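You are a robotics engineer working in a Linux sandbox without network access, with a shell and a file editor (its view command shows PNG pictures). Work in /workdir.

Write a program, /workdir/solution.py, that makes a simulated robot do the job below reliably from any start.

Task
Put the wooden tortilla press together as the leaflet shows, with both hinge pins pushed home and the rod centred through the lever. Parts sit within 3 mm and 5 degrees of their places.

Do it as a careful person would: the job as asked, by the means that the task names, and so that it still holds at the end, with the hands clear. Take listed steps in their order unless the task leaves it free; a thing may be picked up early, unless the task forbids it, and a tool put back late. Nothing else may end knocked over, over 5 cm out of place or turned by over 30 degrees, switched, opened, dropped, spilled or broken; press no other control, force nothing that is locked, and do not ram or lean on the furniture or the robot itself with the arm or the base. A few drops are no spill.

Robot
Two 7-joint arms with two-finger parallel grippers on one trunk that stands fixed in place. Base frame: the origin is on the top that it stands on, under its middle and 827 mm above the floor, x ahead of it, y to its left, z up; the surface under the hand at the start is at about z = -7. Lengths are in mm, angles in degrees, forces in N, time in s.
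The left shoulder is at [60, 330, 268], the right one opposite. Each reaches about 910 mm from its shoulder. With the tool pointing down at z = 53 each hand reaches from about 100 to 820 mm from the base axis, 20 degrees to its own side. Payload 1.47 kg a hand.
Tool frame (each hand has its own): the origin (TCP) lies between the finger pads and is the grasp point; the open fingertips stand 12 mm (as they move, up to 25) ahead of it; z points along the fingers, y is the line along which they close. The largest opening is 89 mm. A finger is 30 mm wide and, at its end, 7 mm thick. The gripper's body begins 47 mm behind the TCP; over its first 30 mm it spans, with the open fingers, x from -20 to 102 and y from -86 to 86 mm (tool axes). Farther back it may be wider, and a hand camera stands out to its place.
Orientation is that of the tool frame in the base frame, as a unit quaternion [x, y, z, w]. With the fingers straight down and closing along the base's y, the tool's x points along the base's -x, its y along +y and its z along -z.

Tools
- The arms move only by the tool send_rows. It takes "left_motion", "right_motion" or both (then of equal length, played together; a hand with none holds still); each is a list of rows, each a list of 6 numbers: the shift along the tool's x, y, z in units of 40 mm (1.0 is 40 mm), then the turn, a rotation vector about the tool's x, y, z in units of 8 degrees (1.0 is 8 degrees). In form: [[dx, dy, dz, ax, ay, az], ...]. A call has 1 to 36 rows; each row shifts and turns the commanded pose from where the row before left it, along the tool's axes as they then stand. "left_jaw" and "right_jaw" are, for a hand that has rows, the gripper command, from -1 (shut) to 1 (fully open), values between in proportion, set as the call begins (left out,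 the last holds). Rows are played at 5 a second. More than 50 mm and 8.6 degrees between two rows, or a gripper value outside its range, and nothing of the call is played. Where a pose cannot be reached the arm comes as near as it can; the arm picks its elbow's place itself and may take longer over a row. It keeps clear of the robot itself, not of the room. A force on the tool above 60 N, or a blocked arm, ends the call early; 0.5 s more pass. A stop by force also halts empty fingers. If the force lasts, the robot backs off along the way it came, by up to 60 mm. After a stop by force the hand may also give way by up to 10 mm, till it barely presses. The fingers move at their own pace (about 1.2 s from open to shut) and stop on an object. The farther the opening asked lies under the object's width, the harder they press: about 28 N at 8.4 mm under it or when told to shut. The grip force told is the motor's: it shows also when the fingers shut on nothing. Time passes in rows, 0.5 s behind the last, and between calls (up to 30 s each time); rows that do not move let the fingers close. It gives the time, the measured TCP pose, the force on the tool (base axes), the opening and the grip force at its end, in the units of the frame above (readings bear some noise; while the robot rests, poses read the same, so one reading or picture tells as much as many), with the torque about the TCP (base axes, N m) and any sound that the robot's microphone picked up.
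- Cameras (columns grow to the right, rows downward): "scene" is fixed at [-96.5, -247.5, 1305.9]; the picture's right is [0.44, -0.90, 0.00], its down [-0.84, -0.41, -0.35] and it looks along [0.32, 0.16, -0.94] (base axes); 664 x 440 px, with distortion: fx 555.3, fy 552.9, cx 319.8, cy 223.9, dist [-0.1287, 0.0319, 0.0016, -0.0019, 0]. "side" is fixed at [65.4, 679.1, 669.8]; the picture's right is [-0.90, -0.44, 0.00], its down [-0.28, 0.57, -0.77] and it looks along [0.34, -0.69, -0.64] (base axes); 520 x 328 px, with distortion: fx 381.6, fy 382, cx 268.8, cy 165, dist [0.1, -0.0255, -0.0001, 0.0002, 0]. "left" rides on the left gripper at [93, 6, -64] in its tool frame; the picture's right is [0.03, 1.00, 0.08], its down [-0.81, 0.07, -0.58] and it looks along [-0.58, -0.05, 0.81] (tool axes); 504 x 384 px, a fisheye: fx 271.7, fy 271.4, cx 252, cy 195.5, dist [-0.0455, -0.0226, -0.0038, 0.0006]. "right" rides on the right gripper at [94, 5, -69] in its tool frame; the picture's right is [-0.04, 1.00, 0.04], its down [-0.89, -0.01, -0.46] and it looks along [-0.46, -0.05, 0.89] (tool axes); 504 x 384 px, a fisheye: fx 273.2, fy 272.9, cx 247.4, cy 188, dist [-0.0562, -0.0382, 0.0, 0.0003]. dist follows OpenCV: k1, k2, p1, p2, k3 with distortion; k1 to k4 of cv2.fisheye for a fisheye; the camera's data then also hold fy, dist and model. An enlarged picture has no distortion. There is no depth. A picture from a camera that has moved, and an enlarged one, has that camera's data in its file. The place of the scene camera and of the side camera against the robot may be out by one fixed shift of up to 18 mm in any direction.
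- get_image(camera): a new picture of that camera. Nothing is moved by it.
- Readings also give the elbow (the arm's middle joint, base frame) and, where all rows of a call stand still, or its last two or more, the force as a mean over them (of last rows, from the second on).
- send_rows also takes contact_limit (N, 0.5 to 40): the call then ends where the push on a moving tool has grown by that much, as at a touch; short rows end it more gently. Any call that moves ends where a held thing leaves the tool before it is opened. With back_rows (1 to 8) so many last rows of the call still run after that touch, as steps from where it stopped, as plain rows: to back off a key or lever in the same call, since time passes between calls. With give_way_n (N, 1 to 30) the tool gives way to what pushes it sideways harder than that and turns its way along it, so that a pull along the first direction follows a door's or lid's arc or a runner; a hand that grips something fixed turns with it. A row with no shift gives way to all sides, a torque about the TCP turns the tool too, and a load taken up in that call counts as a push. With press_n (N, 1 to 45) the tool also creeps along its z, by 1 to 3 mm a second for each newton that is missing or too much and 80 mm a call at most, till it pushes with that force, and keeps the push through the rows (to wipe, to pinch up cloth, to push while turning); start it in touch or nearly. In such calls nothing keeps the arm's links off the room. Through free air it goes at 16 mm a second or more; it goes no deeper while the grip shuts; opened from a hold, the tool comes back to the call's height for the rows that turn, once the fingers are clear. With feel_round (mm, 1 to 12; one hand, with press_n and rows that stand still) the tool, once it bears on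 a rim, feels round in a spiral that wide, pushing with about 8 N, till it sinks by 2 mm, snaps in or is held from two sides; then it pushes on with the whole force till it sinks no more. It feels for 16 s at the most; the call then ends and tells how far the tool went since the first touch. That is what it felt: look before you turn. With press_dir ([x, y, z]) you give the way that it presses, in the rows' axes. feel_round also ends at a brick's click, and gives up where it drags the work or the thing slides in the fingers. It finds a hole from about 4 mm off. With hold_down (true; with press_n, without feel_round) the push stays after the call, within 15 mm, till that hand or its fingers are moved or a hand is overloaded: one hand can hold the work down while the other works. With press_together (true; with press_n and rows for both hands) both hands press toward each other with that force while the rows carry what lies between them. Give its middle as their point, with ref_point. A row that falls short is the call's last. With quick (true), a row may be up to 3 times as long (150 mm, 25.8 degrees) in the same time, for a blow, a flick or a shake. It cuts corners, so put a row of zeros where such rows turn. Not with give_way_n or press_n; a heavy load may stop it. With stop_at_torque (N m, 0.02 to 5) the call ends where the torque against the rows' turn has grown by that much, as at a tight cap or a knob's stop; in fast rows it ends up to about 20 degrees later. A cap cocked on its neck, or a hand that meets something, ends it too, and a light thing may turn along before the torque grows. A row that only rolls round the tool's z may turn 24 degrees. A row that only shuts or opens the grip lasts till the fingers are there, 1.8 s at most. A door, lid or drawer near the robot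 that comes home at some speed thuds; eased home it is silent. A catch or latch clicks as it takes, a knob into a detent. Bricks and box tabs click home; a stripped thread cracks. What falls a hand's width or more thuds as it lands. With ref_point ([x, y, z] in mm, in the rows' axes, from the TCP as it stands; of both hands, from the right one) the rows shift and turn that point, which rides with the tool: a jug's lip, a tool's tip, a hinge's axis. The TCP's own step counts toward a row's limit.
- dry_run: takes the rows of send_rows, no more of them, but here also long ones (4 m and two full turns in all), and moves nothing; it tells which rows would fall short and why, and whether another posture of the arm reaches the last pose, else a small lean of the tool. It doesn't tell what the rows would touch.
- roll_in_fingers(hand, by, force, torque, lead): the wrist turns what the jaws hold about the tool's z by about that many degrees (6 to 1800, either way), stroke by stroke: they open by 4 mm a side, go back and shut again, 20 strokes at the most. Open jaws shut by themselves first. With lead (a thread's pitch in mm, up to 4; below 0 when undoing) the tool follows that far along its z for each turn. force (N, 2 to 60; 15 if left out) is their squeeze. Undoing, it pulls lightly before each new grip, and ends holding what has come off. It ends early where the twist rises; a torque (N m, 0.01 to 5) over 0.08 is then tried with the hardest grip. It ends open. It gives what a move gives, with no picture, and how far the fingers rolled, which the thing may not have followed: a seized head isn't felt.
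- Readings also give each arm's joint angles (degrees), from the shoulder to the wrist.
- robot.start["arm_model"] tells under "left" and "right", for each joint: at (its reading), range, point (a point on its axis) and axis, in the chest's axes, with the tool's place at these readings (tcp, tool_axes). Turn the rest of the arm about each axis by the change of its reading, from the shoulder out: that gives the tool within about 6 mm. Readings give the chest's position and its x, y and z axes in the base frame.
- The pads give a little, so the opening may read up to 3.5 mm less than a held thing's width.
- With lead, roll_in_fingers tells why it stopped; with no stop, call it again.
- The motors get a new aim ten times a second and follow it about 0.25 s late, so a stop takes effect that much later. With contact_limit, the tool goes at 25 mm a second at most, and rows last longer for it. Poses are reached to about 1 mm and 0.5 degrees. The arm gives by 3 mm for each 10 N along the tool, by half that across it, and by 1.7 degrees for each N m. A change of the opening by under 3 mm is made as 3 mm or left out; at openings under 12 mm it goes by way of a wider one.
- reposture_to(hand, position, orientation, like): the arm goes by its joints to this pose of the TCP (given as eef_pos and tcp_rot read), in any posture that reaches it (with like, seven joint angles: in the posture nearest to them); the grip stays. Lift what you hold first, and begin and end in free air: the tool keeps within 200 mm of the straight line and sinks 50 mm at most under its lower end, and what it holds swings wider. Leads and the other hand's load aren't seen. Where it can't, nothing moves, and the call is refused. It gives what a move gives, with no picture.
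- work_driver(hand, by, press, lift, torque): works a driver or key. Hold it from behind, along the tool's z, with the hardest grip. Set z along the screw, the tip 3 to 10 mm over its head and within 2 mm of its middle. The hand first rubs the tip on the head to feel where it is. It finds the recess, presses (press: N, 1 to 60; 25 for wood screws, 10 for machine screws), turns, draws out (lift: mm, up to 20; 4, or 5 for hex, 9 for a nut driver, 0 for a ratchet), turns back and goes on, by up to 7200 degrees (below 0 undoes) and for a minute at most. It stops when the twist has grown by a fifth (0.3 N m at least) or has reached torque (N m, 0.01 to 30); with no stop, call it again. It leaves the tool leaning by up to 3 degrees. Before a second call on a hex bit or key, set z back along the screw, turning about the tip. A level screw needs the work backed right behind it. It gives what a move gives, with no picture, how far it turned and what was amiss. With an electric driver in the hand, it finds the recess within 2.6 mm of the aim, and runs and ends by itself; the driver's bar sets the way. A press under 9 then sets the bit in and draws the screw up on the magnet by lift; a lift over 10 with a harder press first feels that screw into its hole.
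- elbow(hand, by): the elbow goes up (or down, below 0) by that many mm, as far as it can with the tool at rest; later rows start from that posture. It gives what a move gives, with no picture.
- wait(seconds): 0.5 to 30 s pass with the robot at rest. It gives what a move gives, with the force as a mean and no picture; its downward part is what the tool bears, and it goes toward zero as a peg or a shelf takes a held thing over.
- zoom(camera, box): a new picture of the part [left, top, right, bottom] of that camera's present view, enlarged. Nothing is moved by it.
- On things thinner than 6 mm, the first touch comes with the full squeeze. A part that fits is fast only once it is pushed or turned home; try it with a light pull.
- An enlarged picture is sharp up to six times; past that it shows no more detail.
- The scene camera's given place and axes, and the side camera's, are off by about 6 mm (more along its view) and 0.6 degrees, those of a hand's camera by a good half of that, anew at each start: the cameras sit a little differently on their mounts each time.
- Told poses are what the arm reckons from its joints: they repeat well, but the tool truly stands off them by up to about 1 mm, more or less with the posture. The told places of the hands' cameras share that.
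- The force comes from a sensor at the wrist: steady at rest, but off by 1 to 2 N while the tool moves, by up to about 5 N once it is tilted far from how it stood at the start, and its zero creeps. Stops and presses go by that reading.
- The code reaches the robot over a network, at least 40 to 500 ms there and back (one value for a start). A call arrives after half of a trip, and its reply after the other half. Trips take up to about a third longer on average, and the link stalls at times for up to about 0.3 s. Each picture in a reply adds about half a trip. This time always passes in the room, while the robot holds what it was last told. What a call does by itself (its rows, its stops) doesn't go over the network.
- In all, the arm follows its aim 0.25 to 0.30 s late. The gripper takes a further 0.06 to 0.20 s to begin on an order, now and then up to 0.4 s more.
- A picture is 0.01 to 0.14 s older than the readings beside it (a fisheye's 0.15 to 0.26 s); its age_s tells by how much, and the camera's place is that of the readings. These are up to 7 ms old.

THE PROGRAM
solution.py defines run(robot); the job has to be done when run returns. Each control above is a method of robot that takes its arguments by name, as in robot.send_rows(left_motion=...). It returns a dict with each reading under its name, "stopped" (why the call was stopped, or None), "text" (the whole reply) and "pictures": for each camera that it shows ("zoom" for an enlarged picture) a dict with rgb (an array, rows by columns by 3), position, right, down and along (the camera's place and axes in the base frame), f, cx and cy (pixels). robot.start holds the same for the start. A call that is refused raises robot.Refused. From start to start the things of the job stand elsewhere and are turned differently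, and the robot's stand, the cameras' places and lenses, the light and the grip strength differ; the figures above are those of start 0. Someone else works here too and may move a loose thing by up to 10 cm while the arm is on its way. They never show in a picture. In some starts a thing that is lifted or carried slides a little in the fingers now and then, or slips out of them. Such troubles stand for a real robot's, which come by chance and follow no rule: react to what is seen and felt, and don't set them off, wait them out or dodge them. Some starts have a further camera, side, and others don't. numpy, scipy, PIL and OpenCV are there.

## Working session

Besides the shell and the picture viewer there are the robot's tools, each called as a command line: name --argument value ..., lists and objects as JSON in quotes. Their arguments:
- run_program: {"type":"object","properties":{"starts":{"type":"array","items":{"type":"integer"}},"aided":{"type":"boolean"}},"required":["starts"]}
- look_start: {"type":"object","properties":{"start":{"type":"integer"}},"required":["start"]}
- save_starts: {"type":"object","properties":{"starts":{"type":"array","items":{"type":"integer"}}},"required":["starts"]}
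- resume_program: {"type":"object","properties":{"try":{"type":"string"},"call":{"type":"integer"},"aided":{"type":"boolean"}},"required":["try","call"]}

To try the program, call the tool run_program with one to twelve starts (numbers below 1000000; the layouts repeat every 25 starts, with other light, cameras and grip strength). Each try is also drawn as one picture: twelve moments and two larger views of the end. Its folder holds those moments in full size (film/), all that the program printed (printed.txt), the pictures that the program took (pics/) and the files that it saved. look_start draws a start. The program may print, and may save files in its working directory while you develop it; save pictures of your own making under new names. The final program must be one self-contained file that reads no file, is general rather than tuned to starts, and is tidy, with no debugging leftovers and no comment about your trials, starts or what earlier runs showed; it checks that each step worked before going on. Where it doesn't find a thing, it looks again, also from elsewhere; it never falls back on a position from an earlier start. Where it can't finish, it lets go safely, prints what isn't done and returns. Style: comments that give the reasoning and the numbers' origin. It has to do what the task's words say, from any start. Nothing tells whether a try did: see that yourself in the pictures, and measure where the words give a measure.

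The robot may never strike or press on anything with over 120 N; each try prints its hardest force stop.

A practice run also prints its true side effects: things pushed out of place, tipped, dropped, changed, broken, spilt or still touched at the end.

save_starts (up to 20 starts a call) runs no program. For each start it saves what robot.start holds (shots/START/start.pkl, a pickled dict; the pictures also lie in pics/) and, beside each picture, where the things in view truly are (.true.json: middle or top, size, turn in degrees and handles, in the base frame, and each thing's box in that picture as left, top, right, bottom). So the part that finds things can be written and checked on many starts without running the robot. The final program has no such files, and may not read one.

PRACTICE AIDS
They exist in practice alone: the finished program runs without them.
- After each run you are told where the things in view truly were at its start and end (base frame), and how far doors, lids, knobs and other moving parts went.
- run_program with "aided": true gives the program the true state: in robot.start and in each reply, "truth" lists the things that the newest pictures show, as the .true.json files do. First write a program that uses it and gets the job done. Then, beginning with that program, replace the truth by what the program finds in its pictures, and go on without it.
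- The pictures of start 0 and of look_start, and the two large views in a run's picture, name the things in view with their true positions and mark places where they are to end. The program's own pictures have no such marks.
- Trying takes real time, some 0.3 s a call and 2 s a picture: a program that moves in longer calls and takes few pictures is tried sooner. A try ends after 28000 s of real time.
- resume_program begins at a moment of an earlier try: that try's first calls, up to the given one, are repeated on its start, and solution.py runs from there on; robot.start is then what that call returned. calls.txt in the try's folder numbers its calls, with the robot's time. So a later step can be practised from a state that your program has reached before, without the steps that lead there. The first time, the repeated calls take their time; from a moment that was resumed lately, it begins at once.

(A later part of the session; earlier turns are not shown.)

```bash
cd /workdir && ls && wc -l src/* dev/* && cat build.py lg.sh sub.py
```

```text
build.py
dev
lg.sh
mont.py
pics
runs
shots
solution.py
src
start0
sub.py
v
    77 src/a_geom.py
   290 src/b_shapes.py
    83 src/c_arm.py
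   192 src/d_vision.py
   183 src/f_hand.py
   449 src/g_plan.py
   352 src/h_job.py
    19 dev/aided.py
     6 dev/ba.pkl
    43 dev/ba0.py
    35 dev/base.py
    62 dev/cal.py
  1863 dev/cal1.pkl
    29 dev/cal1.py
    39 dev/cal2.py
    54 dev/cal3.py
    61 dev/collect.py
    45 dev/dims.py
    20 dev/fixt.py
    26 dev/hooks.py
    68 dev/lib0.py
    70 dev/mvs0.py
    13 dev/pindim.py
    12 dev/px.py
     8 dev/t_box.py
    14 dev/t_ik.py
    20 dev/t_plan.py
    19 dev/t_round.py
    21 dev/t_rows.py
    17 dev/t_why.py
    10 dev/t_why2.py
    11 dev/v_at.py
     3 dev/v_survey.py
    35 dev/x_pin.py
    13 dev/x_probe.py
  4262 total
import sys,glob,re
src=''.join(open(f).read() for f in sorted(glob.glob('/workdir/src/[a-y]_*.py')))
if 'final' in sys.argv:
    src=''.join(l for l in src.splitlines(True) if not l.rstrip().endswith('# dev'))
else:
    src="import os\nos.environ['OMP_NUM_THREADS']='1';os.environ['OPENBLAS_NUM_THREADS']='1'\n"+src+open('/workdir/dev/hooks.py').read()
    for a in sys.argv[1:]: src+=open(f'/workdir/dev/{a}.py').read()
open('/workdir/solution.py','w').write(src);compile(src,'solution.py','exec');print(len(src.splitlines()),'lines')
#!/bin/bash
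# compact log
grep -v -e ' swing' -e '  pic' $1/log.txt | grep -v -P 'glide.*F \[ ?-?[01]\.\d? +-?[01]\.\d? +-?[01]\.\d? *\].*None' | sed 's/  */ /g; s/\[ /[/g; s/-0\. /0 /g; s/0\. /0 /g' | cut -c1-170
def sub(f,*pairs):
    f='/workdir/'+f;s=open(f).read()
    for a,b in pairs:
        assert s.count(a)==1,(f,a,s.count(a))
        s=s.replace(a,b)
    open(f,'w').write(s)
def between(f,a,b,new):
    f='/workdir/'+f;s=open(f).read();i=s.index(a);j=s.index(b,i+1) if b else len(s)
    open(f,'w').write(s[:i]+new+s[j:])
```

```bash
cd /workdir && cat src/a_geom.py src/b_shapes.py
```

```text
import contextlib
import itertools
from collections import namedtuple

import cv2
import numpy as np
from scipy.ndimage import gaussian_filter1d, maximum_filter1d
from scipy.optimize import least_squares
from scipy.spatial.transform import Rotation

HANDS = ("left", "right")
X, Y, Z = np.eye(3)


# ---------------------------------------------------------------------------
# Poses: 4x4 matrices, lengths in mm, angles in degrees
# ---------------------------------------------------------------------------

def pose(axes=None, at=(0, 0, 0)):
    T = np.eye(4)
    if axes is not None:
        T[:3, :3] = axes
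    T[:3, 3] = at
    return T


def shift(x=0.0, y=0.0, z=0.0):
    return pose(at=(x, y, z))


def turn(axis, degrees):
    return pose(Rotation.from_rotvec(np.asarray(axis) * np.radians(degrees)).as_matrix())


def nudge(step):
    """The pose of a shift (3 numbers) with a rotation vector in degrees (3 more)."""
    return pose(Rotation.from_rotvec(np.radians(step[3:6])).as_matrix(), step[:3])


def inv(T):
    return pose(T[:3, :3].T, -T[:3, :3].T @ T[:3, 3])


def carry(T, points):
    return np.asarray(points, float) @ T[:3, :3].T + T[:3, 3]


def unit(v):
    return v / np.maximum(np.linalg.norm(v, axis=-1, keepdims=True), 1e-9)


def offset(A, B):
    """The nudge that takes pose A to pose B, in A's axes."""
    D = inv(A) @ B
    return np.r_[D[:3, 3], np.degrees(Rotation.from_matrix(D[:3, :3]).as_rotvec())]


def gap(A, B):
    """Distance and angle between two poses."""
    d = offset(A, B)
    return np.linalg.norm(d[:3]), np.linalg.norm(d[3:])


def raised(T, by):
    return shift(z=by) @ T


def angle(a, b):
    return np.degrees(np.arccos(np.clip(unit(a) @ unit(b), -1, 1)))


def lean(T):
    """How far a tool pose points away from straight down."""
    return angle(T[:3, 2], -Z)


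DOWN = turn(Y, 180)  # the tool's axes with the fingers straight down


# ---------------------------------------------------------------------------
# Shapes
# ---------------------------------------------------------------------------

def box(x, y, z):
    """Low and high corner; each extent is (low, high), or one number for +- that much."""
    return np.array([(-e, e) if np.isscalar(e) else sorted(e) for e in (x, y, z)], float).T


def dots(start, end, spacing=1.2):
    """Points along a line, short of its ends, with the line's direction."""
    start, end = np.array(start, float), np.array(end, float)
    count = max(2, int(np.linalg.norm(end - start) / spacing) - 1)
    points = np.linspace(start, end, count + 2)[1:-1]
    return np.c_[points, np.tile(unit(end - start), (count, 1))]


def box_distance(points, boxes):
    """Signed distance of each point to the nearest of some boxes."""
    out = np.abs(points[..., None, :] - boxes.mean(1)) - (boxes[:, 1] - boxes[:, 0]) / 2
    return (np.linalg.norm(np.maximum(out, 0), axis=-1) + np.minimum(out.max(-1), 0)).min(-1)


def behind(points, eye, boxes):
    """Which points some boxes hide from the eye."""
    way = eye - points
    way = np.where(np.abs(way) < 1e-9, 1e-9, way)
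    t = (boxes[None] - points[:, None, None]) / way[:, None, None]
    enter, leave = t.min(2).max(2), t.max(2).min(2)
    return ((enter < leave) & (leave > 0) & (enter < 1)).any(1)


def placed(T, boxes):
    """Boxes at a pose as solids: for each its middle and its three half edges."""
    half = (boxes[:, 1] - boxes[:, 0]) / 2
    return np.concatenate([carry(T, boxes.mean(1))[:, None], half[:, :, None] * T[:3, :3].T], 1)


def extent(solids, way=Z):
    """The least and the most that solids reach along a direction."""
    along = solids @ way
    half = np.abs(along[:, 1:]).sum(1)
    return (along[:, 0] - half).min(), (along[:, 0] + half).max()


def clearance(A, B, enough=30.0):
    """The gap between two sets of solids by the separating-axis test, below 0 in overlap."""
    apart = np.abs(A[:, None, 0] - B[:, 0]) - np.abs(A[:, None, 1:]).sum(2) - np.abs(B[:, 1:]).sum(1)
    i, j = np.nonzero(apart.max(2) < enough)
    if not len(i):
        return enough
    edges = np.concatenate([A[i, 1:], B[j, 1:]], 1)
    crossed = np.cross(edges[:, :3, None], edges[:, None, 3:]).reshape(-1, 9, 3)
    axes = unit(np.concatenate([edges, crossed], 1) + 1e-6)
    gaps = np.abs(axes @ (A[i, 0] - B[j, 0])[..., None])[..., 0] - np.abs(axes @ edges.transpose(0, 2, 1)).sum(2)
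    return min(enough, gaps.max(1).min())


class Joinery:
    """A shape made of boxes. `bores` run along x: (half length, y, z, radius). `mortises`
    are flat boxes that mark rectangular openings in a top face."""

    ROUNDING = 1.0  # radius of the wood's edges

    def __init__(self, scale, boxes, bores=(), mortises=(), paint=None):
        self.boxes = np.array(boxes) * scale
        self.paint = paint and (paint[0], paint[1] * scale)
        creases = np.vstack([self._creases(b) for b in self.boxes])
        found = [creases[:, :6]]
        for low, high in np.array(mortises).reshape(-1, 2, 3) * scale:
            corners = [low, (high[0], *low[1:]), high, (low[0], *high[1:])]
            found += [dots(corners[i - 1], corners[i], 0.6) for i in range(4)]
        phi = np.radians(np.arange(0, 360, 10))
        for half, y, z, radius in np.array(bores).reshape(-1, 4) * scale:
            for x in (-half, half):
                found.append(np.c_[0 * phi + x, y + radius * np.cos(phi), z + radius * np.sin(phi),
                                   0 * phi, -np.sin(phi), np.cos(phi)])
        self.lines = np.vstack(found)
        self.bulges = np.pad(creases[:, 6:], ((0, len(self.lines) - len(creases)), (0, 0)))
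        self.cores = self.boxes + (0.29 * self.ROUNDING + 0.02) * np.array([[1], [-1]])

    def _creases(self, corners):
        """A box's edges, less the stretches where it merges with another: round a real
        crease one or three of the four quadrants are wood. The crown of a rounded edge lies
        0.29 radii inside both faces; the last columns lead from its centre to that crown."""
        found = []
        for axis, first, second in itertools.product(range(3), (0, 1), (0, 1)):
            u, v = (axis + 1) % 3, (axis + 2) % 3
            ends, outward = corners.copy(), np.zeros(3)
            ends[:, u], ends[:, v] = corners[first, u], corners[second, v]
            outward[[u, v]] = 2 * first - 1, 2 * second - 1
            line = dots(*ends)
            filled = sum(box_distance(line[:, :3] + a * np.eye(3)[u] + b * np.eye(3)[v], self.boxes) < 0
                         for a in (-0.1, 0.1) for b in (-0.1, 0.1))
            outward = np.outer(filled == 1, self.ROUNDING * outward)
            found.append(np.c_[line[:, :3] - 0.29 * outward, line[:, 3:], 0.71 * outward][filled % 2 == 1])
        return np.vstack(found)

    def outline(self, eye):
        """Rows of point and direction for the edges seen from the eye. Against the
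        background a rounded edge shows where the sight line grazes it."""
        seen = ~behind(self.lines[:, :3], eye, self.cores)
        lines, bulges = self.lines[seen], self.bulges[seen]
        normals = unit(np.cross(eye - lines[:, :3], lines[:, 3:]))
        out = (normals * bulges).sum(1, keepdims=True)
        lines[:, :3] += (np.abs(out) > 0.6 * self.ROUNDING) * (np.sign(out) * self.ROUNDING * normals - bulges)
        return lines


class Turned:
    """A shape turned about x, from its profile of (x, radius)."""

    def __init__(self, scale, profile, boxes, paint=None):
        self.profile = np.array(profile, float) * scale
        self.boxes = np.array(boxes) * scale
        self.paint = paint and (paint[0], paint[1] * scale)

    def outline(self, eye):
        """The silhouette: where each cone of the profile turns away from the eye, and the
        arcs of the rims that join those lines."""
        away, bearing = np.hypot(eye[1], eye[2]), np.arctan2(eye[2], eye[1])
        steps = np.diff(self.profile, axis=0)
        x, radius = self.profile[:-1].T
        facing = (radius + steps[:, 1] / np.maximum(steps[:, 0], 1e-6) * (eye[0] - x)) / away
        limb = np.arccos(np.clip(facing, -1, 1))
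        found = [np.empty((0, 6))]
        for i, side in itertools.product(range(len(steps)), (-1, 1)):
            phi = bearing + side * limb[i]
            if abs(facing[i]) < 1:
                found.append(dots(*[(a, r * np.cos(phi), r * np.sin(phi))
                                    for a, r in self.profile[i:i + 2]], 0.7))
            if i:
                count = int(abs(limb[i] - limb[i - 1]) * radius[i] / 0.5)
                arc = bearing + side * np.linspace(limb[i - 1], limb[i], count + 2)[1:-1]
                found.append(np.c_[0 * arc + x[i], radius[i] * np.cos(arc), radius[i] * np.sin(arc),
                                   0 * arc, -np.sin(arc), np.cos(arc)])
        lines = np.vstack(found)
        ray = lines[:, None, :3] + unit(eye - lines[:, :3])[:, None] * np.arange(1, 60, 2.0)[:, None]
        skin = np.interp(ray[..., 0], *self.profile.T, left=0, right=0)
        return lines[(np.hypot(ray[..., 1], ray[..., 2]) > skin - 0.2).all(1)]


class Blocks:
    """A shape that is only ever in the way."""

    def __init__(self, boxes):
        self.boxes = np.array(boxes)


class Lines:
    """Edges that are always in sight."""

    paint = None

    def __init__(self, segments):
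        self.lines = np.vstack([dots(a, b, 0.5) for a, b in segments])

    def outline(self, eye):
        return self.lines


class Thing:
    """A shape at a pose."""

    def __init__(self, kind, shape, T):
        self.kind, self.shape, self.T = kind, shape, T

    def at(self, T):
        return Thing(self.kind, self.shape, T)

    def solids(self):
        return placed(self.T, self.shape.boxes)

    def hides(self, points, eye):
        back = inv(self.T)
        return behind(carry(back, points), carry(back, eye), self.shape.boxes + [[0.3], [-0.3]])


class Group:
    """Several things as one shape, in the frame of the first."""

    paint = None

    def __init__(self, things):
        self.things = [t.at(inv(things[0].T) @ t.T) for t in things]

    def outline(self, eye):
        found = []
        for thing in self.things:
            lines = thing.shape.outline(carry(inv(thing.T), eye))
            lines = np.c_[carry(thing.T, lines[:, :3]), lines[:, 3:] @ thing.T[:3, :3].T]
            found.append(lines[~hidden(lines[:, :3], eye, [t for t in self.things if t is not thing])])
        return np.vstack(found)


def hidden(points, eye, things):
    """Which points some things hide. The sight lines begin 2 mm toward the eye, or a
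    thing's own support would hide its foot."""
    lifted = points + 2 * unit(eye - points)
    found = np.zeros(len(points), bool)
    for thing in things:
        found |= thing.hides(lifted, eye)
    return found


RED, STEEL = 0, 1
ROUND = ("pin", "rod")


def make_shapes(s):
    """The press's parts, measured in enlarged pictures. A kit's sizes all go with one
    factor s (1 for a 270 mm base). In the finished press all parts have the base's axes:
    x across, y toward the hinge, z up. Each origin is the middle of the part's extent."""
    return {
        "base": Joinery(s, [box(90, 135, 15)], mortises=[
            box((side * a, side * b), y, (15, 15)) for side in (-1, 1)
            for a, b, y in ((59.6, 76.4, (100.1, 120.9)), (16.3, 29.2, (-124.5, -99.4)))]),
        "short post": Joinery(s, [box(12, 17, (-6, 24)), box(8, 10, (-22, -6)), box(6, 8, (-24, -22))],
                              [(12, 0, 7.3, 4.6)]),
        "tall post": Joinery(s, [box(10, 17, (-28, 46)), box(6, 12, (-44, -28)), box(4, 10, (-46, -44))],
                             [(10, 0, 29.4, 4.6)]),
        "plate": Joinery(s, [box(80, (-104.5, 65), (-23, 1)), box(55, (65, 104.5), (-23, 1)),
                             box(60, (-34.5, -6.5), (1, 23))], [(55, 89.6, -9.7, 4.6)]),
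        "lever": Joinery(s, [box(11.5, (-123.5, 49), 11), box(10.7, (49, 122.7), 10.2)],
                         [(11.5, -110, 0, 4.5)], paint=(RED, box(7, (55, 118), (11, 11)))),
        "pin": Turned(s, [(-32.8, 0), (-32.8, 5.9), (-31.9, 8), (-29.8, 8.85), (-15.6, 8.85), (-15.6, 3.92),
                          (29.8, 3.92), (32.8, 1.8), (32.8, 0)],
                      [box((-32.8, -15.6), 9, 9), box((-15.6, 32.8), 4, 4)], (RED, box((-30, -18), 6, 0))),
        "rod": Turned(s, [(-47, 0), (-47, 1.8), (-44, 3.92), (44, 3.92), (47, 1.8), (47, 0)],
                      [box(47, 4, 4)], (STEEL, box(42, 2, 0))),
        # The board's top is its z = 0; on it are fixed four sockets and four cradles.
        "board": Joinery(s, [box(390, 165, (-10, 0))] + [
            box(wide, deep, (0, high)) + (x, y, 0) for xs, y, wide, deep, high in (
                ((240, 325), 115, 15.5, 17.5, 15), ((240, 325), 25, 13.5, 19.5, 15),
                ((250, 310), -130, 4, 11, 15), ((270,), -60, 4, 11, 10), ((-240,), 135, 4, 11, 10))
            for x in xs]),
        # An A3 sheet: x along its foot, y up its face.
        "leaflet": Joinery(1, [box(210, (0, 297), (-2, 0))]),
    }


def upright(kind, T):
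    """A pose, for a round part rolled about its axis so that its z points upward."""
    return T @ turn(X, np.degrees(np.arctan2(-T[2, 1], T[2, 2]))) if kind in ROUND else T


def resting_poses(kind, shape, every=False):
    """How a part can lie on the plane z = 0, up to a turn about z. Poses that only differ
    by the part's symmetry are left out unless `every` is set."""
    if kind == "pin":  # on its head's rim and its tip
        return [shift(z=0.8 * shape.profile[:, 1].max()) @ turn(Y, 6.2)]
    turns = [pose()]
    if "post" in kind:
        turns += [turn(X, 180)] + [turn(axis, by) for axis in (X, Y) for by in (90, -90)[:1 + every]]
    return [raised(T, -extent(placed(T, shape.boxes))[0]) for T in turns]


def fingertip(width):
    """How far the fingertips stand ahead of the TCP: they swing on 52 mm links that are
    upright at an opening of 20 mm."""
    return 25.3 - 52 + np.sqrt(52 ** 2 - (width / 2 - 10) ** 2)


def finger_boxes(width):
    """Pads, their backing, and the links up to the gripper's body, in the tool frame."""
    w, tip = width / 2, fingertip(width)
    return np.array([b for side in (-1, 1) for b in (
        box(15.3, (side * w, side * (w + 7.5)), (tip - 39, tip)),
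        box(8, (side * w, side * (w + 15)), (tip - 45, tip - 9)),
        box(14, (side * w, side * (w + 17)), (tip - 75, tip - 39)),
        box(8, (side * w, side * (w + 28)), (tip - 80, tip - 46)),
        box(8, (side * w, side * min(w + 51, 87)), (tip - 90, tip - 56)))])


def gripper_in_sight(T, width):
    """What a hand's camera can see of its own gripper."""
    return Thing("gripper", Blocks([*(finger_boxes(width) + [[-0.7], [0.7]]), box((-20, 32), 51, (-90, -46))]), T)


def open_finger_outline(width):
    """The open fingers' silhouette as a hand camera sees it (tool frame), fitted once
    together with views of the base from many sides."""
    def at(x, y, z, side):
        return x, side * (width / 2 + y), z
    return Lines([(at(*a, side), at(*b, side)) for side in (-1, 1) for a, b in (
        ((15, 7.77, 8.5), (15, 7.77, 1.5)), ((6.88, 14.82, -1.5), (6.88, 14.82, -17.5)),
        ((10, 0.86, 12.18), (-10, 0.86, 12.18)), ((-16.36, 0.86, 7.5), (-16.36, 0.86, -12.5)),
        ((14.18, 2.4, 11.66), (14.18, 7.2, 11.66)))])
```

```bash
cd /workdir && cat src/c_arm.py src/d_vision.py src/f_hand.py
```

```text
# ---------------------------------------------------------------------------
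# Arm kinematics
# ---------------------------------------------------------------------------

class Arm:
    """Kinematics from robot.start["arm_model"]. Left to itself the elbow wanders low and
    into joint limits, so each posture is chosen here and handed to reposture_to."""

    SWIVELS = np.arange(-75.0, 76.0, 15.0)  # tried values of joint 3, the spare freedom

    def __init__(self, model, chest):
        self.at = np.array(model["at"])
        self.low, self.high = np.array(model["range"]).T
        self.points = carry(chest, model["point"])
        self.axes = unit(np.array(model["axis"])) @ chest[:3, :3].T
        self.tool = chest @ pose(np.array(model["tool_axes"]).T, model["tcp"])
        self.cross = np.array([np.cross(np.eye(3), a) for a in self.axes])

    def forward(self, q):
        """Tool poses, joint places and joint axes for a batch of postures."""
        phi = np.radians(np.atleast_2d(q) - self.at)[:, :, None, None]
        spins = np.eye(3) + np.sin(phi) * self.cross + (1 - np.cos(phi)) * (self.cross @ self.cross)
        R, t = np.tile(np.eye(3), (len(phi), 1, 1)), np.zeros((len(phi), 3))
        points, axes = [], []
        for j in range(7):
            points.append(R @ self.points[j] + t)
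            axes.append(R @ self.axes[j])
            R = R @ spins[:, j]
            t = points[j] - R @ self.points[j]
        T = np.tile(np.eye(4), (len(phi), 1, 1))
        T[:, :3, :3], T[:, :3, 3] = R, t
        return T @ self.tool, np.stack(points, 1), np.stack(axes, 1)

    def toward(self, q, goal, rounds):
        """Newton steps from a batch of postures to a tool pose, with joint 3 held."""
        free = [0, 1, 3, 4, 5, 6]
        q = q.copy()
        for _ in range(rounds):
            T, points, axes = self.forward(q)
            twist = Rotation.from_matrix(goal[:3, :3] @ T[:, :3, :3].transpose(0, 2, 1)).as_rotvec()
            error = np.c_[(goal[:3, 3] - T[:, :3, 3]) / 300, twist]  # 300 mm weigh as a radian
            if np.abs(error).max() < 1e-4:
                break
            J = np.concatenate([np.cross(axes, T[:, None, :3, 3] - points) / 300, axes], 2)[:, free]
            step = np.linalg.solve(J @ J.transpose(0, 2, 1) + 1e-3 * np.eye(6), J @ error[..., None])[..., 0]
            q[:, free] += np.degrees(step / np.maximum(1, np.abs(step).max(1, keepdims=True) / 0.5))
        return q, np.abs(error).max(1) < 3e-3

    def allows(self, q):
        """Whether postures keep off the joints' ends. Joint 4 under 30 degrees is an almost
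        stretched arm, where rows go astray; from 166 on the arm is folded onto itself."""
        return (np.minimum(q - self.low, self.high - q).min(-1) > 7) & (q[..., 3] > 30) & (q[..., 3] < 160)

    def solve(self, path, near=None):
        """The series of postures that pass the poses of `path` in turn, each with its cost,
        the best first. `near` favours little joint travel."""
        reach = path[0][:2, 3] - self.points[0, :2]
        bearing = np.degrees(np.arctan2(reach[1], reach[0])) * self.axes[0, 2]
        q = np.array([[bearing - 0.8 * s, -15, s, 110, 0, 70, roll]
                      for s in self.SWIVELS for roll in (-90, 90)])
        cost = np.zeros(len(q))
        postures = []
        for goal in path:
            q, reached = self.toward(q, goal, 8 if postures else 25)
            q = q if postures else (q + 180) % 360 - 180
            postures.append(q)
            margin = np.minimum(q - self.low, self.high - q)
            joints = self.forward(q)[1]
            elbow = joints[:, 3] - self.points[0]
            inward = np.maximum(0, -elbow[:, 1] * np.sign(self.points[0, 1]) - 120)
            here = (np.maximum(0, 1 - margin / 45) ** 2).sum(1) * 3 + (q[:, 2] / 70) ** 2 \
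                + (inward / 150) ** 2 + np.maximum(0, (55 - q[:, 3]) / 20) ** 2
            good = reached & self.allows(q) & (joints[:, 3, 2] > 270)
            cost = np.maximum(cost, np.where(good, here, np.inf))
            alive = np.isfinite(cost)
            if not alive.any():
                return []
            q, cost, postures = q[alive], cost[alive], [p[alive] for p in postures]
        if near is not None:
            cost = cost + np.abs(postures[0] - near).max(1) / 200
        return [(np.array(postures)[:, i], cost[i]) for i in cost.argsort()]


# ---------------------------------------------------------------------------
# Fitting shapes to the edges in pictures
# ---------------------------------------------------------------------------

def camera_pose(picture):
    axes = np.stack([picture["right"], picture["down"], picture["along"]], 1)
    return pose(Rotation.from_matrix(axes).as_matrix(), picture["position"])


class View:
    """An enlarged (so undistorted) picture from a hand's camera."""

    # Brightness and two colour differences of the logarithm: shade drops out of the last
    # two, and they count double because the wood's grain is mostly in the first.
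    MIX = np.array([[0.3, 0.5, 0.2], [2.0, -2.0, 0.0], [0.0, 1.2, -1.2]], np.float32)

    def __init__(self, picture, T, near=()):
        self.T, self.near, self.f = T, list(near), picture["f"]  # near: the gripper and its load
        self.centre = np.array([picture["cx"], picture["cy"]]) - 0.5  # told from the pixel's corner
        self.rgb = picture["rgb"]  # dev
        self.image = np.log(picture["rgb"].astype(np.float32) + 15) @ self.MIX.T

    def pixels(self, points):
        p = carry(inv(self.T), points)
        return p[..., :2] / np.maximum(p[..., 2:], 1.0) * self.f + self.centre

    def shows(self, points, others=()):
        """Which points are in the frame and hidden neither by the hand nor by a thing."""
        uv = self.pixels(points)
        seen = ((uv > 5) & (uv < np.array(self.image.shape[1::-1]) - 6)).all(1)
        seen[seen] = ~hidden(points[seen], self.T[:3, 3], self.near + list(others))
        return seen

    def sample(self, uv):
        grid = uv.reshape(len(uv), -1, 2).astype(np.float32)
        values = cv2.remap(self.image, grid, None, cv2.INTER_LINEAR, borderMode=cv2.BORDER_REPLICATE)
        return values.reshape(uv.shape[:-1] + (3,))


def paints(colours):
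    """How red and how steel-grey colours are, 0 to 1. The reddest wood has about 2.3 times
    as much red as green, the paint 3 times and more; no wood is colourless."""
    red = np.clip(colours[..., 1] - np.maximum(colours[..., 2], 0) - 1.0, 0, 1)
    steel = np.clip(1.5 - (np.abs(colours[..., 1]) / 2 + np.abs(colours[..., 2])) / 0.25, 0, 1)
    return np.stack([red, steel], -1)


class Evidence:
    """For points on a shape's outline, how sharp an edge the pictures show at each
    distance across it."""

    def __init__(self, shape, T, views, reach, others=(), most=260):
        self.bin = min(0.1, reach / 30)
        self.across = np.arange(-round(reach / self.bin), round(reach / self.bin) + 1) * self.bin
        parts = [self._look(shape, T, view, reach, others, most) for view in views]
        parts = [p for p in parts if p] or [(np.empty((0, 3)),) * 2 + (np.empty(0), np.empty((0, len(self.across))))]
        self.points, self.normals, self.pixel, self.edges = (np.concatenate(p) for p in zip(*parts))

    def _look(self, shape, T, view, reach, others, most):
        eye = carry(inv(T), view.T[:3, 3])
        lines = shape.outline(eye)
        lines = lines[view.shows(carry(T, lines[:, :3]), others)]
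        normals = np.cross(unit(lines[:, :3] - eye), lines[:, 3:])
        keep = np.flatnonzero(np.linalg.norm(normals, axis=1) > 0.25)  # not seen end on
        if len(keep) < 6:
            return None
        keep = keep[np.linspace(0, len(keep) - 1, min(most, len(keep))).astype(int)]
        points, normals = lines[keep, :3], unit(normals[keep])
        uv = view.pixels(carry(T, points))
        along = unit(view.pixels(carry(T, points + 0.1 * lines[keep, 3:])) - uv)
        across = along[:, ::-1] * [1, -1]
        per_mm = ((view.pixels(carry(T, points + 0.1 * normals)) - uv) * across).sum(1) / 0.1
        across, pixel = across * np.sign(per_mm)[:, None], 1 / np.abs(per_mm)
        span = int(reach / pixel.min()) + 7
        grid = uv[:, None, None] + np.arange(-span, span + 1)[:, None, None] * across[:, None, None] \
            + np.arange(-3, 4, 1.5)[:, None] * along[:, None, None]
        profile = view.sample(grid).mean(2)
        # Grain and shadows are soft: what is as steep at three times the blur is no edge.
        fine, soft = (np.linalg.norm(gaussian_filter1d(profile, blur, axis=1, order=1, mode="nearest"), axis=2)
                      for blur in (0.9, 2.7))
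        before, here, after = fine[:, :-2], fine[:, 1:-1], fine[:, 2:]
        i, k = np.nonzero((here >= before) & (here > after))
        bend = np.minimum(before[i, k] - 2 * here[i, k] + after[i, k], -1e-9)
        place = (k + 1 - span + 0.5 * (before[i, k] - after[i, k]) / bend) * pixel[i]
        sharp = np.maximum(here[i, k] - soft[i, k + 1], 0) ** 2
        column = np.round((place - self.across[0]) / self.bin).astype(int)
        inside = (column >= 0) & (column < len(self.across))
        edges = np.zeros((len(points), len(self.across)), np.float32)
        edges[i[inside], column[inside]] = (sharp / (sharp + 0.02 ** 2))[inside]  # half at a 10 % step
        return points, normals, pixel, edges

    def slopes(self, about):
        """How far each point moves across its edge per mm, per degree and per % of size."""
        arm = self.points - about
        return np.c_[self.normals, np.radians(np.cross(arm, self.normals)), (arm * self.normals).sum(1) / 100]

    def near(self, tolerance):
        return maximum_filter1d(self.edges, 2 * round(tolerance / self.bin) + 1, axis=1)

    def score(self, tolerance):
        """The share of the outline that lies on edges, less the share that would by chance."""
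        if len(self.points) < 15:
            return 0.0
        near = self.near(tolerance)
        chance = near[:, np.abs(self.across) > 2 * tolerance].mean()
        return float((near[:, len(self.across) // 2].mean() - chance) / (1 - chance))

    def search(self, slopes, random):
        """The step, in units of its spread, that puts most points on edges: a cloud of
        guesses that is drawn together round its best."""
        some = np.linspace(0, len(slopes) - 1, min(450, len(slopes))).astype(int)
        moves = (slopes[some] / self.bin).astype(np.float32)
        size = np.sqrt((slopes ** 2).sum(1).mean())
        guesses = random.normal(size=(4000, slopes.shape[1]))
        guesses[0] = 0
        for scatter in (0.4, 0.25, 0.15, 0.08, 0.04):
            tolerance = max(0.6 * scatter * size, 0.7 * np.median(self.pixel))
            table = gaussian_filter1d(self.near(tolerance)[some], tolerance / self.bin / 2, axis=1)
            table[:, [0, -1]] = table.mean(1, keepdims=True)
            columns = guesses.astype(np.float32) @ moves.T + len(self.across) / 2
            columns = np.clip(columns, 0, len(self.across) - 1).astype(np.int32)
            merit = table[np.arange(len(some)), columns].mean(1) - 0.002 * (guesses ** 2).sum(1)
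            best = guesses[np.argsort(-merit)[:40]]
            guesses = np.repeat(best, 30, 0)
            guesses += scatter * random.normal(size=guesses.shape) * random.random((len(guesses), 1))
        return best[0]

    def settle(self, slopes, step, home, window):
        """Robust least squares from `step` onto the nearest edges, held lightly at `home`."""
        rows = np.arange(len(slopes))
        for narrow in (1.0, 0.7, 0.5, 0.4):
            width = np.maximum(window * narrow, self.pixel)
            off = self.across - (slopes @ step)[:, None]
            column = (self.edges * np.exp(-0.5 * (off / width[:, None]) ** 2)).argmax(1)
            found, sharp = self.across[column], self.edges[rows, column]
            for _ in range(3):
                # Neighbouring points err alike, so each counts as if good to 0.5 mm + 2 pixels.
                weight = sharp / (1 + ((found - slopes @ step) / width) ** 2) ** 2 / (0.5 + 2 * self.pixel) ** 2
                step = np.linalg.solve((slopes.T * weight) @ slopes + np.eye(len(step)),
                                       (slopes.T * weight) @ found + home)
        return step


def freedom(T, frame, shifts, turns, size=0.0):
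    """Spreads (mm along and degrees about the axes of `frame`, % of size) as the columns
    of the steps that a shape at pose T may take."""
    axes = T[:3, :3].T @ frame[:3, :3]
    steps = np.zeros((7, 7))
    steps[:3, :3], steps[3:6, 3:6], steps[6, 6] = axes * shifts, axes * turns, size
    return steps


Fit = namedtuple("Fit", "T score size")
FOUND = 0.4  # from near by, a shape that is there scores 0.5 to 0.9, one that is not under 0.35


def fit(shape, T, views, spread, others=(), about=(0, 0, 0), tolerance=0.6, search=True, most=260):
    """Move a shape from pose T, within `spread` about its point `about`, onto the edges in
    the views. Gives its pose, its score (0 chance, 1 all edges there) and a size factor."""
    random = np.random.default_rng(0)
    gone, about, size = np.zeros(spread.shape[1]), np.array(about, float), 1.0
    for rough in ([True] if search else []) + [False]:
        reach = 5 * tolerance + (3 * np.abs(spread[:3]).max() + 1.5 * np.abs(spread[3:6]).max()) * rough
        seen = Evidence(shape, T, views, reach, others, most)
        if len(seen.points) < 15:
            return Fit(T, 0.0, 1.0)
        slopes = seen.slopes(about) @ spread
        step = seen.search(slopes, random) if rough else np.r_[np.zeros(len(gone) - 1), gone[-1]]
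        step = seen.settle(slopes, step, -np.r_[gone[:-1], 0], 1.6 * tolerance)
        move = spread @ step
        T, size = T @ pose(at=about) @ nudge(move) @ pose(at=-about), 1 + move[6] / 100
        gone = np.r_[gone[:-1] + step[:-1], step[-1]]
    return Fit(T, Evidence(shape, T, views, 6 * tolerance, others, most).score(tolerance), size)


def fit_firmly(shape, T, views, tight, loose, *args, **options):
    """A fit within a tight spread, unless a loose one is clearly better: given room that it
    doesn't need, a shape may settle on the wrong one of two close edges."""
    first = fit(shape, T, views, tight, *args, **options)
    second = fit(shape, T, views, loose, *args, **options)
    return second if second.score > first.score + 0.07 else first


def painted(shape, T, views, others=()):
    """How well the shape's red or steel patch shows its colour, 0 to 1."""
    which, patch = shape.paint
    points = carry(T, np.linspace(*patch, 9))
    values = [paints(v.sample(v.pixels(points)))[v.shows(points, others), which] for v in views]
    values = np.concatenate(values)
    return float(values.mean()) if len(values) else 0.0


# ---------------------------------------------------------------------------
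# One hand: its moves and its camera
# ---------------------------------------------------------------------------

class Trouble(Exception):
    """A step did not go as planned."""


class Lost(Trouble):
    """Something is not where it was thought to be."""


class Hand:
    OPEN = 89.0

    def __init__(self, robot, name):
        start = robot.start
        self.robot, self.name = robot, name
        self.arm = Arm(start["arm_model"][name], pose(np.array(start["chest axes"]).T, start["chest position"]))
        self.shoulder = self.arm.points[0]
        self.read(start)
        self.aim = self.T
        self.lens = start["pictures"][name]
        self.mount = inv(self.T) @ camera_pose(self.lens)
        self.told_mounts = [self.mount]
        self.calibrated = False
        self.load, self.load_width = None, 0.0  # the part in the fingers, posed in the tool frame
        self.refused = []  # postures that the robot would not take
        self.siding = shift(100, np.sign(self.shoulder[1]) * 800, 250) @ turn(Z, 180) @ DOWN
        # With joint 1 turned far back, the shoulder's motor is out of the other hand's way.
        self.parked = min((q for (q,), _ in self.arm.solve([self.siding])), key=lambda q: abs(abs(q[0]) - 140))
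        x, y, z = self.mount[:3, 3]
        # Gripper body, cable box, wrist, camera and its bracket, each with about 4 mm to spare.
        self.body = np.array([box((-24, 35), 55, (-80, -45)), box((-37, 42), 55, (-160, -75)),
                              box((-59, -30), 22, (-122, -76)), box(48, 48, (-310, -150)),
                              box((x - 26, x + 25), (y - 26, y + 26), (z - 42, z + 9)),
                              box((30, x), (y - 22, y + 22), (-150, z - 20))])

    def read(self, reply):
        self.T = pose(Rotation.from_quat(reply[self.name + "_tcp_rot"]).as_matrix(), reply[self.name + "_eef_pos"])
        self.q = np.array(reply[self.name + "_joint angles"])
        self.width = reply[self.name + "_width"]
        self.force = np.array(reply[self.name + "_ft_force"])
        self.stopped = reply.get("stopped")
        self.reply = reply  # dev

    def solids(self, T, width, load=None):
        solids = placed(T, np.r_[finger_boxes(width), self.body])
        return np.r_[solids, placed(T @ load.T, load.shape.boxes)] if load else solids

    def forearm(self, q):
        """Cubes that cover the wrist's knuckle and the forearm."""
        _, joints, _ = self.arm.forward(q)
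        middles = np.linspace(joints[0, 5], joints[0, 3], 5)
        return placed(pose(), box(45, 45, 45) + middles[:, None])

    def bulk(self, postures):
        """The room that the arm takes in some postures: balls (middle and radius) round its links
        with their motor housings, sized by where the robot stops itself, and the gripper's solids."""
        tools, joints, axes = self.arm.forward(postures)
        balls = []
        for T, at, axis in zip(tools, joints, axes):
            links = [(at[j] - half * axis[j], at[j] + half * axis[j], 63) for j, half in ((1, 55), (3, 55), (5, 35))]
            links += [((at[1] + at[3]) / 2, at[3], 95), (at[3], at[5], 78),
                      (*carry(T, [(0, 0, -320), (0, 0, -180)]), 62), (*carry(T, [(0, 0, -140), (0, 0, -90)]), 72)]
            balls += [np.c_[np.linspace(start, end, 5), [radius] * 5] for start, end, radius in links]
        return np.vstack(balls), np.concatenate([self.solids(T, 30) for T in tools])

    def obey(self, reply, may_stop=False):
        """Take in a call's reply, and raise what was not meant to happen."""
        self.read(reply)
        if self.stopped:
            self.aim = self.T
        if self.load and self.width < self.load_width - 4:
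            self.load = None
            raise Lost("a part slipped out of the fingers")
        if self.stopped and not may_stop:
            raise Lost(self.stopped)

    def swing(self, q, T):
        """Go by the joints to posture q, which has the tool at T."""
        note("  swing", self.name, T[:3, 3].round(), q.round(), "from", self.q.round(), self.reply["time_s"])  # dev
        try:
            reply = self.robot.reposture_to(hand=self.name, position=T[:3, 3].tolist(), like=q.tolist(),
                                            orientation=Rotation.from_matrix(T[:3, :3]).as_quat().tolist())
        except self.robot.Refused as refusal:
            self.refused.append(q)
            raise Trouble(str(refusal)) from None
        self.aim = T
        self.obey(reply)

    def send(self, rows, width=None, **options):
        jaw = {} if width is None else {self.name + "_jaw": float(np.clip(2 * width / self.OPEN - 1, -1, 1))}
        self.obey(self.robot.send_rows(**{self.name + "_motion": np.asarray(rows).tolist()}, **jaw, **options),
                  may_stop=bool(options))

    def glide(self, goal, speed=120.0, **options):
        """Move in a straight line at `speed` mm/s. A row lasts 0.2 s, its units are 40 mm and
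        8 degrees, and it adds to the pose last commanded, not to the one reached."""
        start, whole = self.aim, offset(self.aim, goal)
        count = int(np.clip(np.ceil(max(np.linalg.norm(whole[:3]) / (0.2 * speed),
                                        np.linalg.norm(whole[3:]) / 5)), 1, 36))
        poses = [nudge(whole * k / count) for k in range(count + 1)]
        self.aim = goal
        self.send([offset(a, b) / [40, 40, 40, 8, 8, 8] for a, b in zip(poses, poses[1:])], **options)
        if self.stopped:
            gone = offset(start, self.T)[:3] @ whole[:3] / max(whole[:3] @ whole[:3], 1e-6)
            self.aim = start @ nudge(whole * np.r_[[gone] * 3, [np.clip(gone, 0, 1)] * 3])
        note("  glide", self.name[0], whole.round(1), "err", offset(goal, self.T).round(2), "F", self.force, "w", self.width, self.stopped and self.stopped[26:70], self.reply["time_s"])  # dev

    def drive(self, goal, most):
        """Push on to a pose with at most about `most` N; gives by how much it fell short. The
        arm yields up to 0.5 mm a newton, so the aim is led ahead, and taken back at the end."""
        way, idle = unit(goal[:3, 3] - self.aim[:3, 3]), self.force
        self.glide(goal, 8, contact_limit=most)
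        for _ in range(10):
            short = (goal[:3, 3] - self.T[:3, 3]) @ way
            if self.stopped or short < 0.5 or (idle - self.force) @ way > most:
                break
            self.glide(pose(at=min(short, 2) * way) @ self.aim, 10)
        self.glide(pose(at=-short * way) @ goal, 25)
        return short

    def press(self, way, force, rows, **options):
        """Let the robot press along a direction of the base frame."""
        self.send(np.zeros((rows, 6)), press_n=force, press_dir=(way @ self.T[:3, :3]).tolist(), **options)
        note("  press", self.name[0], force, options, offset(self.aim, self.T).round(1), "F", self.force, self.stopped and self.stopped[26:90], self.reply["time_s"])  # dev
        self.aim = self.T

    def jaws(self, width):
        self.send(np.zeros((1, 6)), width)
        note("  jaws", round(width, 1), self.width, self.reply[self.name + "_grip_force"], self.force, self.reply["time_s"])  # dev

    def rest(self):
        self.obey(self.robot.wait(seconds=0.5))

    def window(self, T, point, radius):
        """The box of the fisheye picture that shows a ball round a point, with the tool at T,
        and the share of it that is within the frame."""
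        p = carry(inv(T @ self.mount), point)
        if p[2] < 30:
            return None, 0.0
        half = min(radius / p[2], 0.6)
        lens = self.lens
        K = np.array([[lens["f"], 0, lens["cx"]], [0, lens["fy"], lens["cy"]], [0, 0, 1]])
        corners = p[:2] / p[2] + half * np.array([[[-1.0, -1], [1, -1], [-1, 1], [1, 1]]])
        u, v = np.sort(cv2.fisheye.distortPoints(corners, K, np.array(lens["dist"], float))[0], axis=0).T
        wanted = np.array([[u[1], v[1]], [u[2], v[2]]])
        within = np.clip(wanted, 0, lens["rgb"].shape[1::-1])
        return within.ravel().tolist(), np.diff(within, axis=0).prod() / max(np.diff(wanted, axis=0).prod(), 1)

    def zoom(self, point, radius):
        frame, share = self.window(self.T, point, radius)
        if share < 0.3:
            return None
        picture = self.robot.zoom(camera=self.name, box=frame)["pictures"]["zoom"]
        self.told_mounts.append(inv(self.T) @ camera_pose(picture))
        return picture

    def views(self, point, radius):
        """A list with an enlarged view of a ball round a point; empty if that is out of sight."""
        picture = self.zoom(point, radius)
        if picture is None:
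            return []
        # The camera's pose is told with more digits than the tool's, so it gives the tool's.
        told = np.mean(self.told_mounts, 0)
        tool = camera_pose(picture) @ inv(pose(Rotation.from_matrix(told[:3, :3]).as_matrix(), told[:3, 3]))
        near = [gripper_in_sight(tool, self.width)] + ([self.load.at(tool @ self.load.T)] if self.load else [])
        return [View(picture, tool @ self.mount, near)]

    def calibrate(self):
        """The camera's told place is up to 9 mm out; the open fingers show where it really is."""
        pictures = [self.zoom(carry(self.T, (0, side * 47, 0)), 33) for side in (-1, 1)]
        views = [View(p, self.mount) for p in pictures if p]
        outline = open_finger_outline(88.7)
        T = fit(outline, pose(), views, freedom(pose(), self.mount, (2.5, 2.5, 5), 0.3), tolerance=0.25).T
        T, score, _ = fit(outline, T, views, freedom(pose(), self.mount, (0.5, 0.5, 1), 1), tolerance=0.2,
                          search=False)
        note("calibrate", self.name, round(score, 2), offset(self.mount, inv(T) @ self.mount))  # dev
        if score > 0.6:
            self.mount, self.calibrated = inv(T) @ self.mount, True
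```

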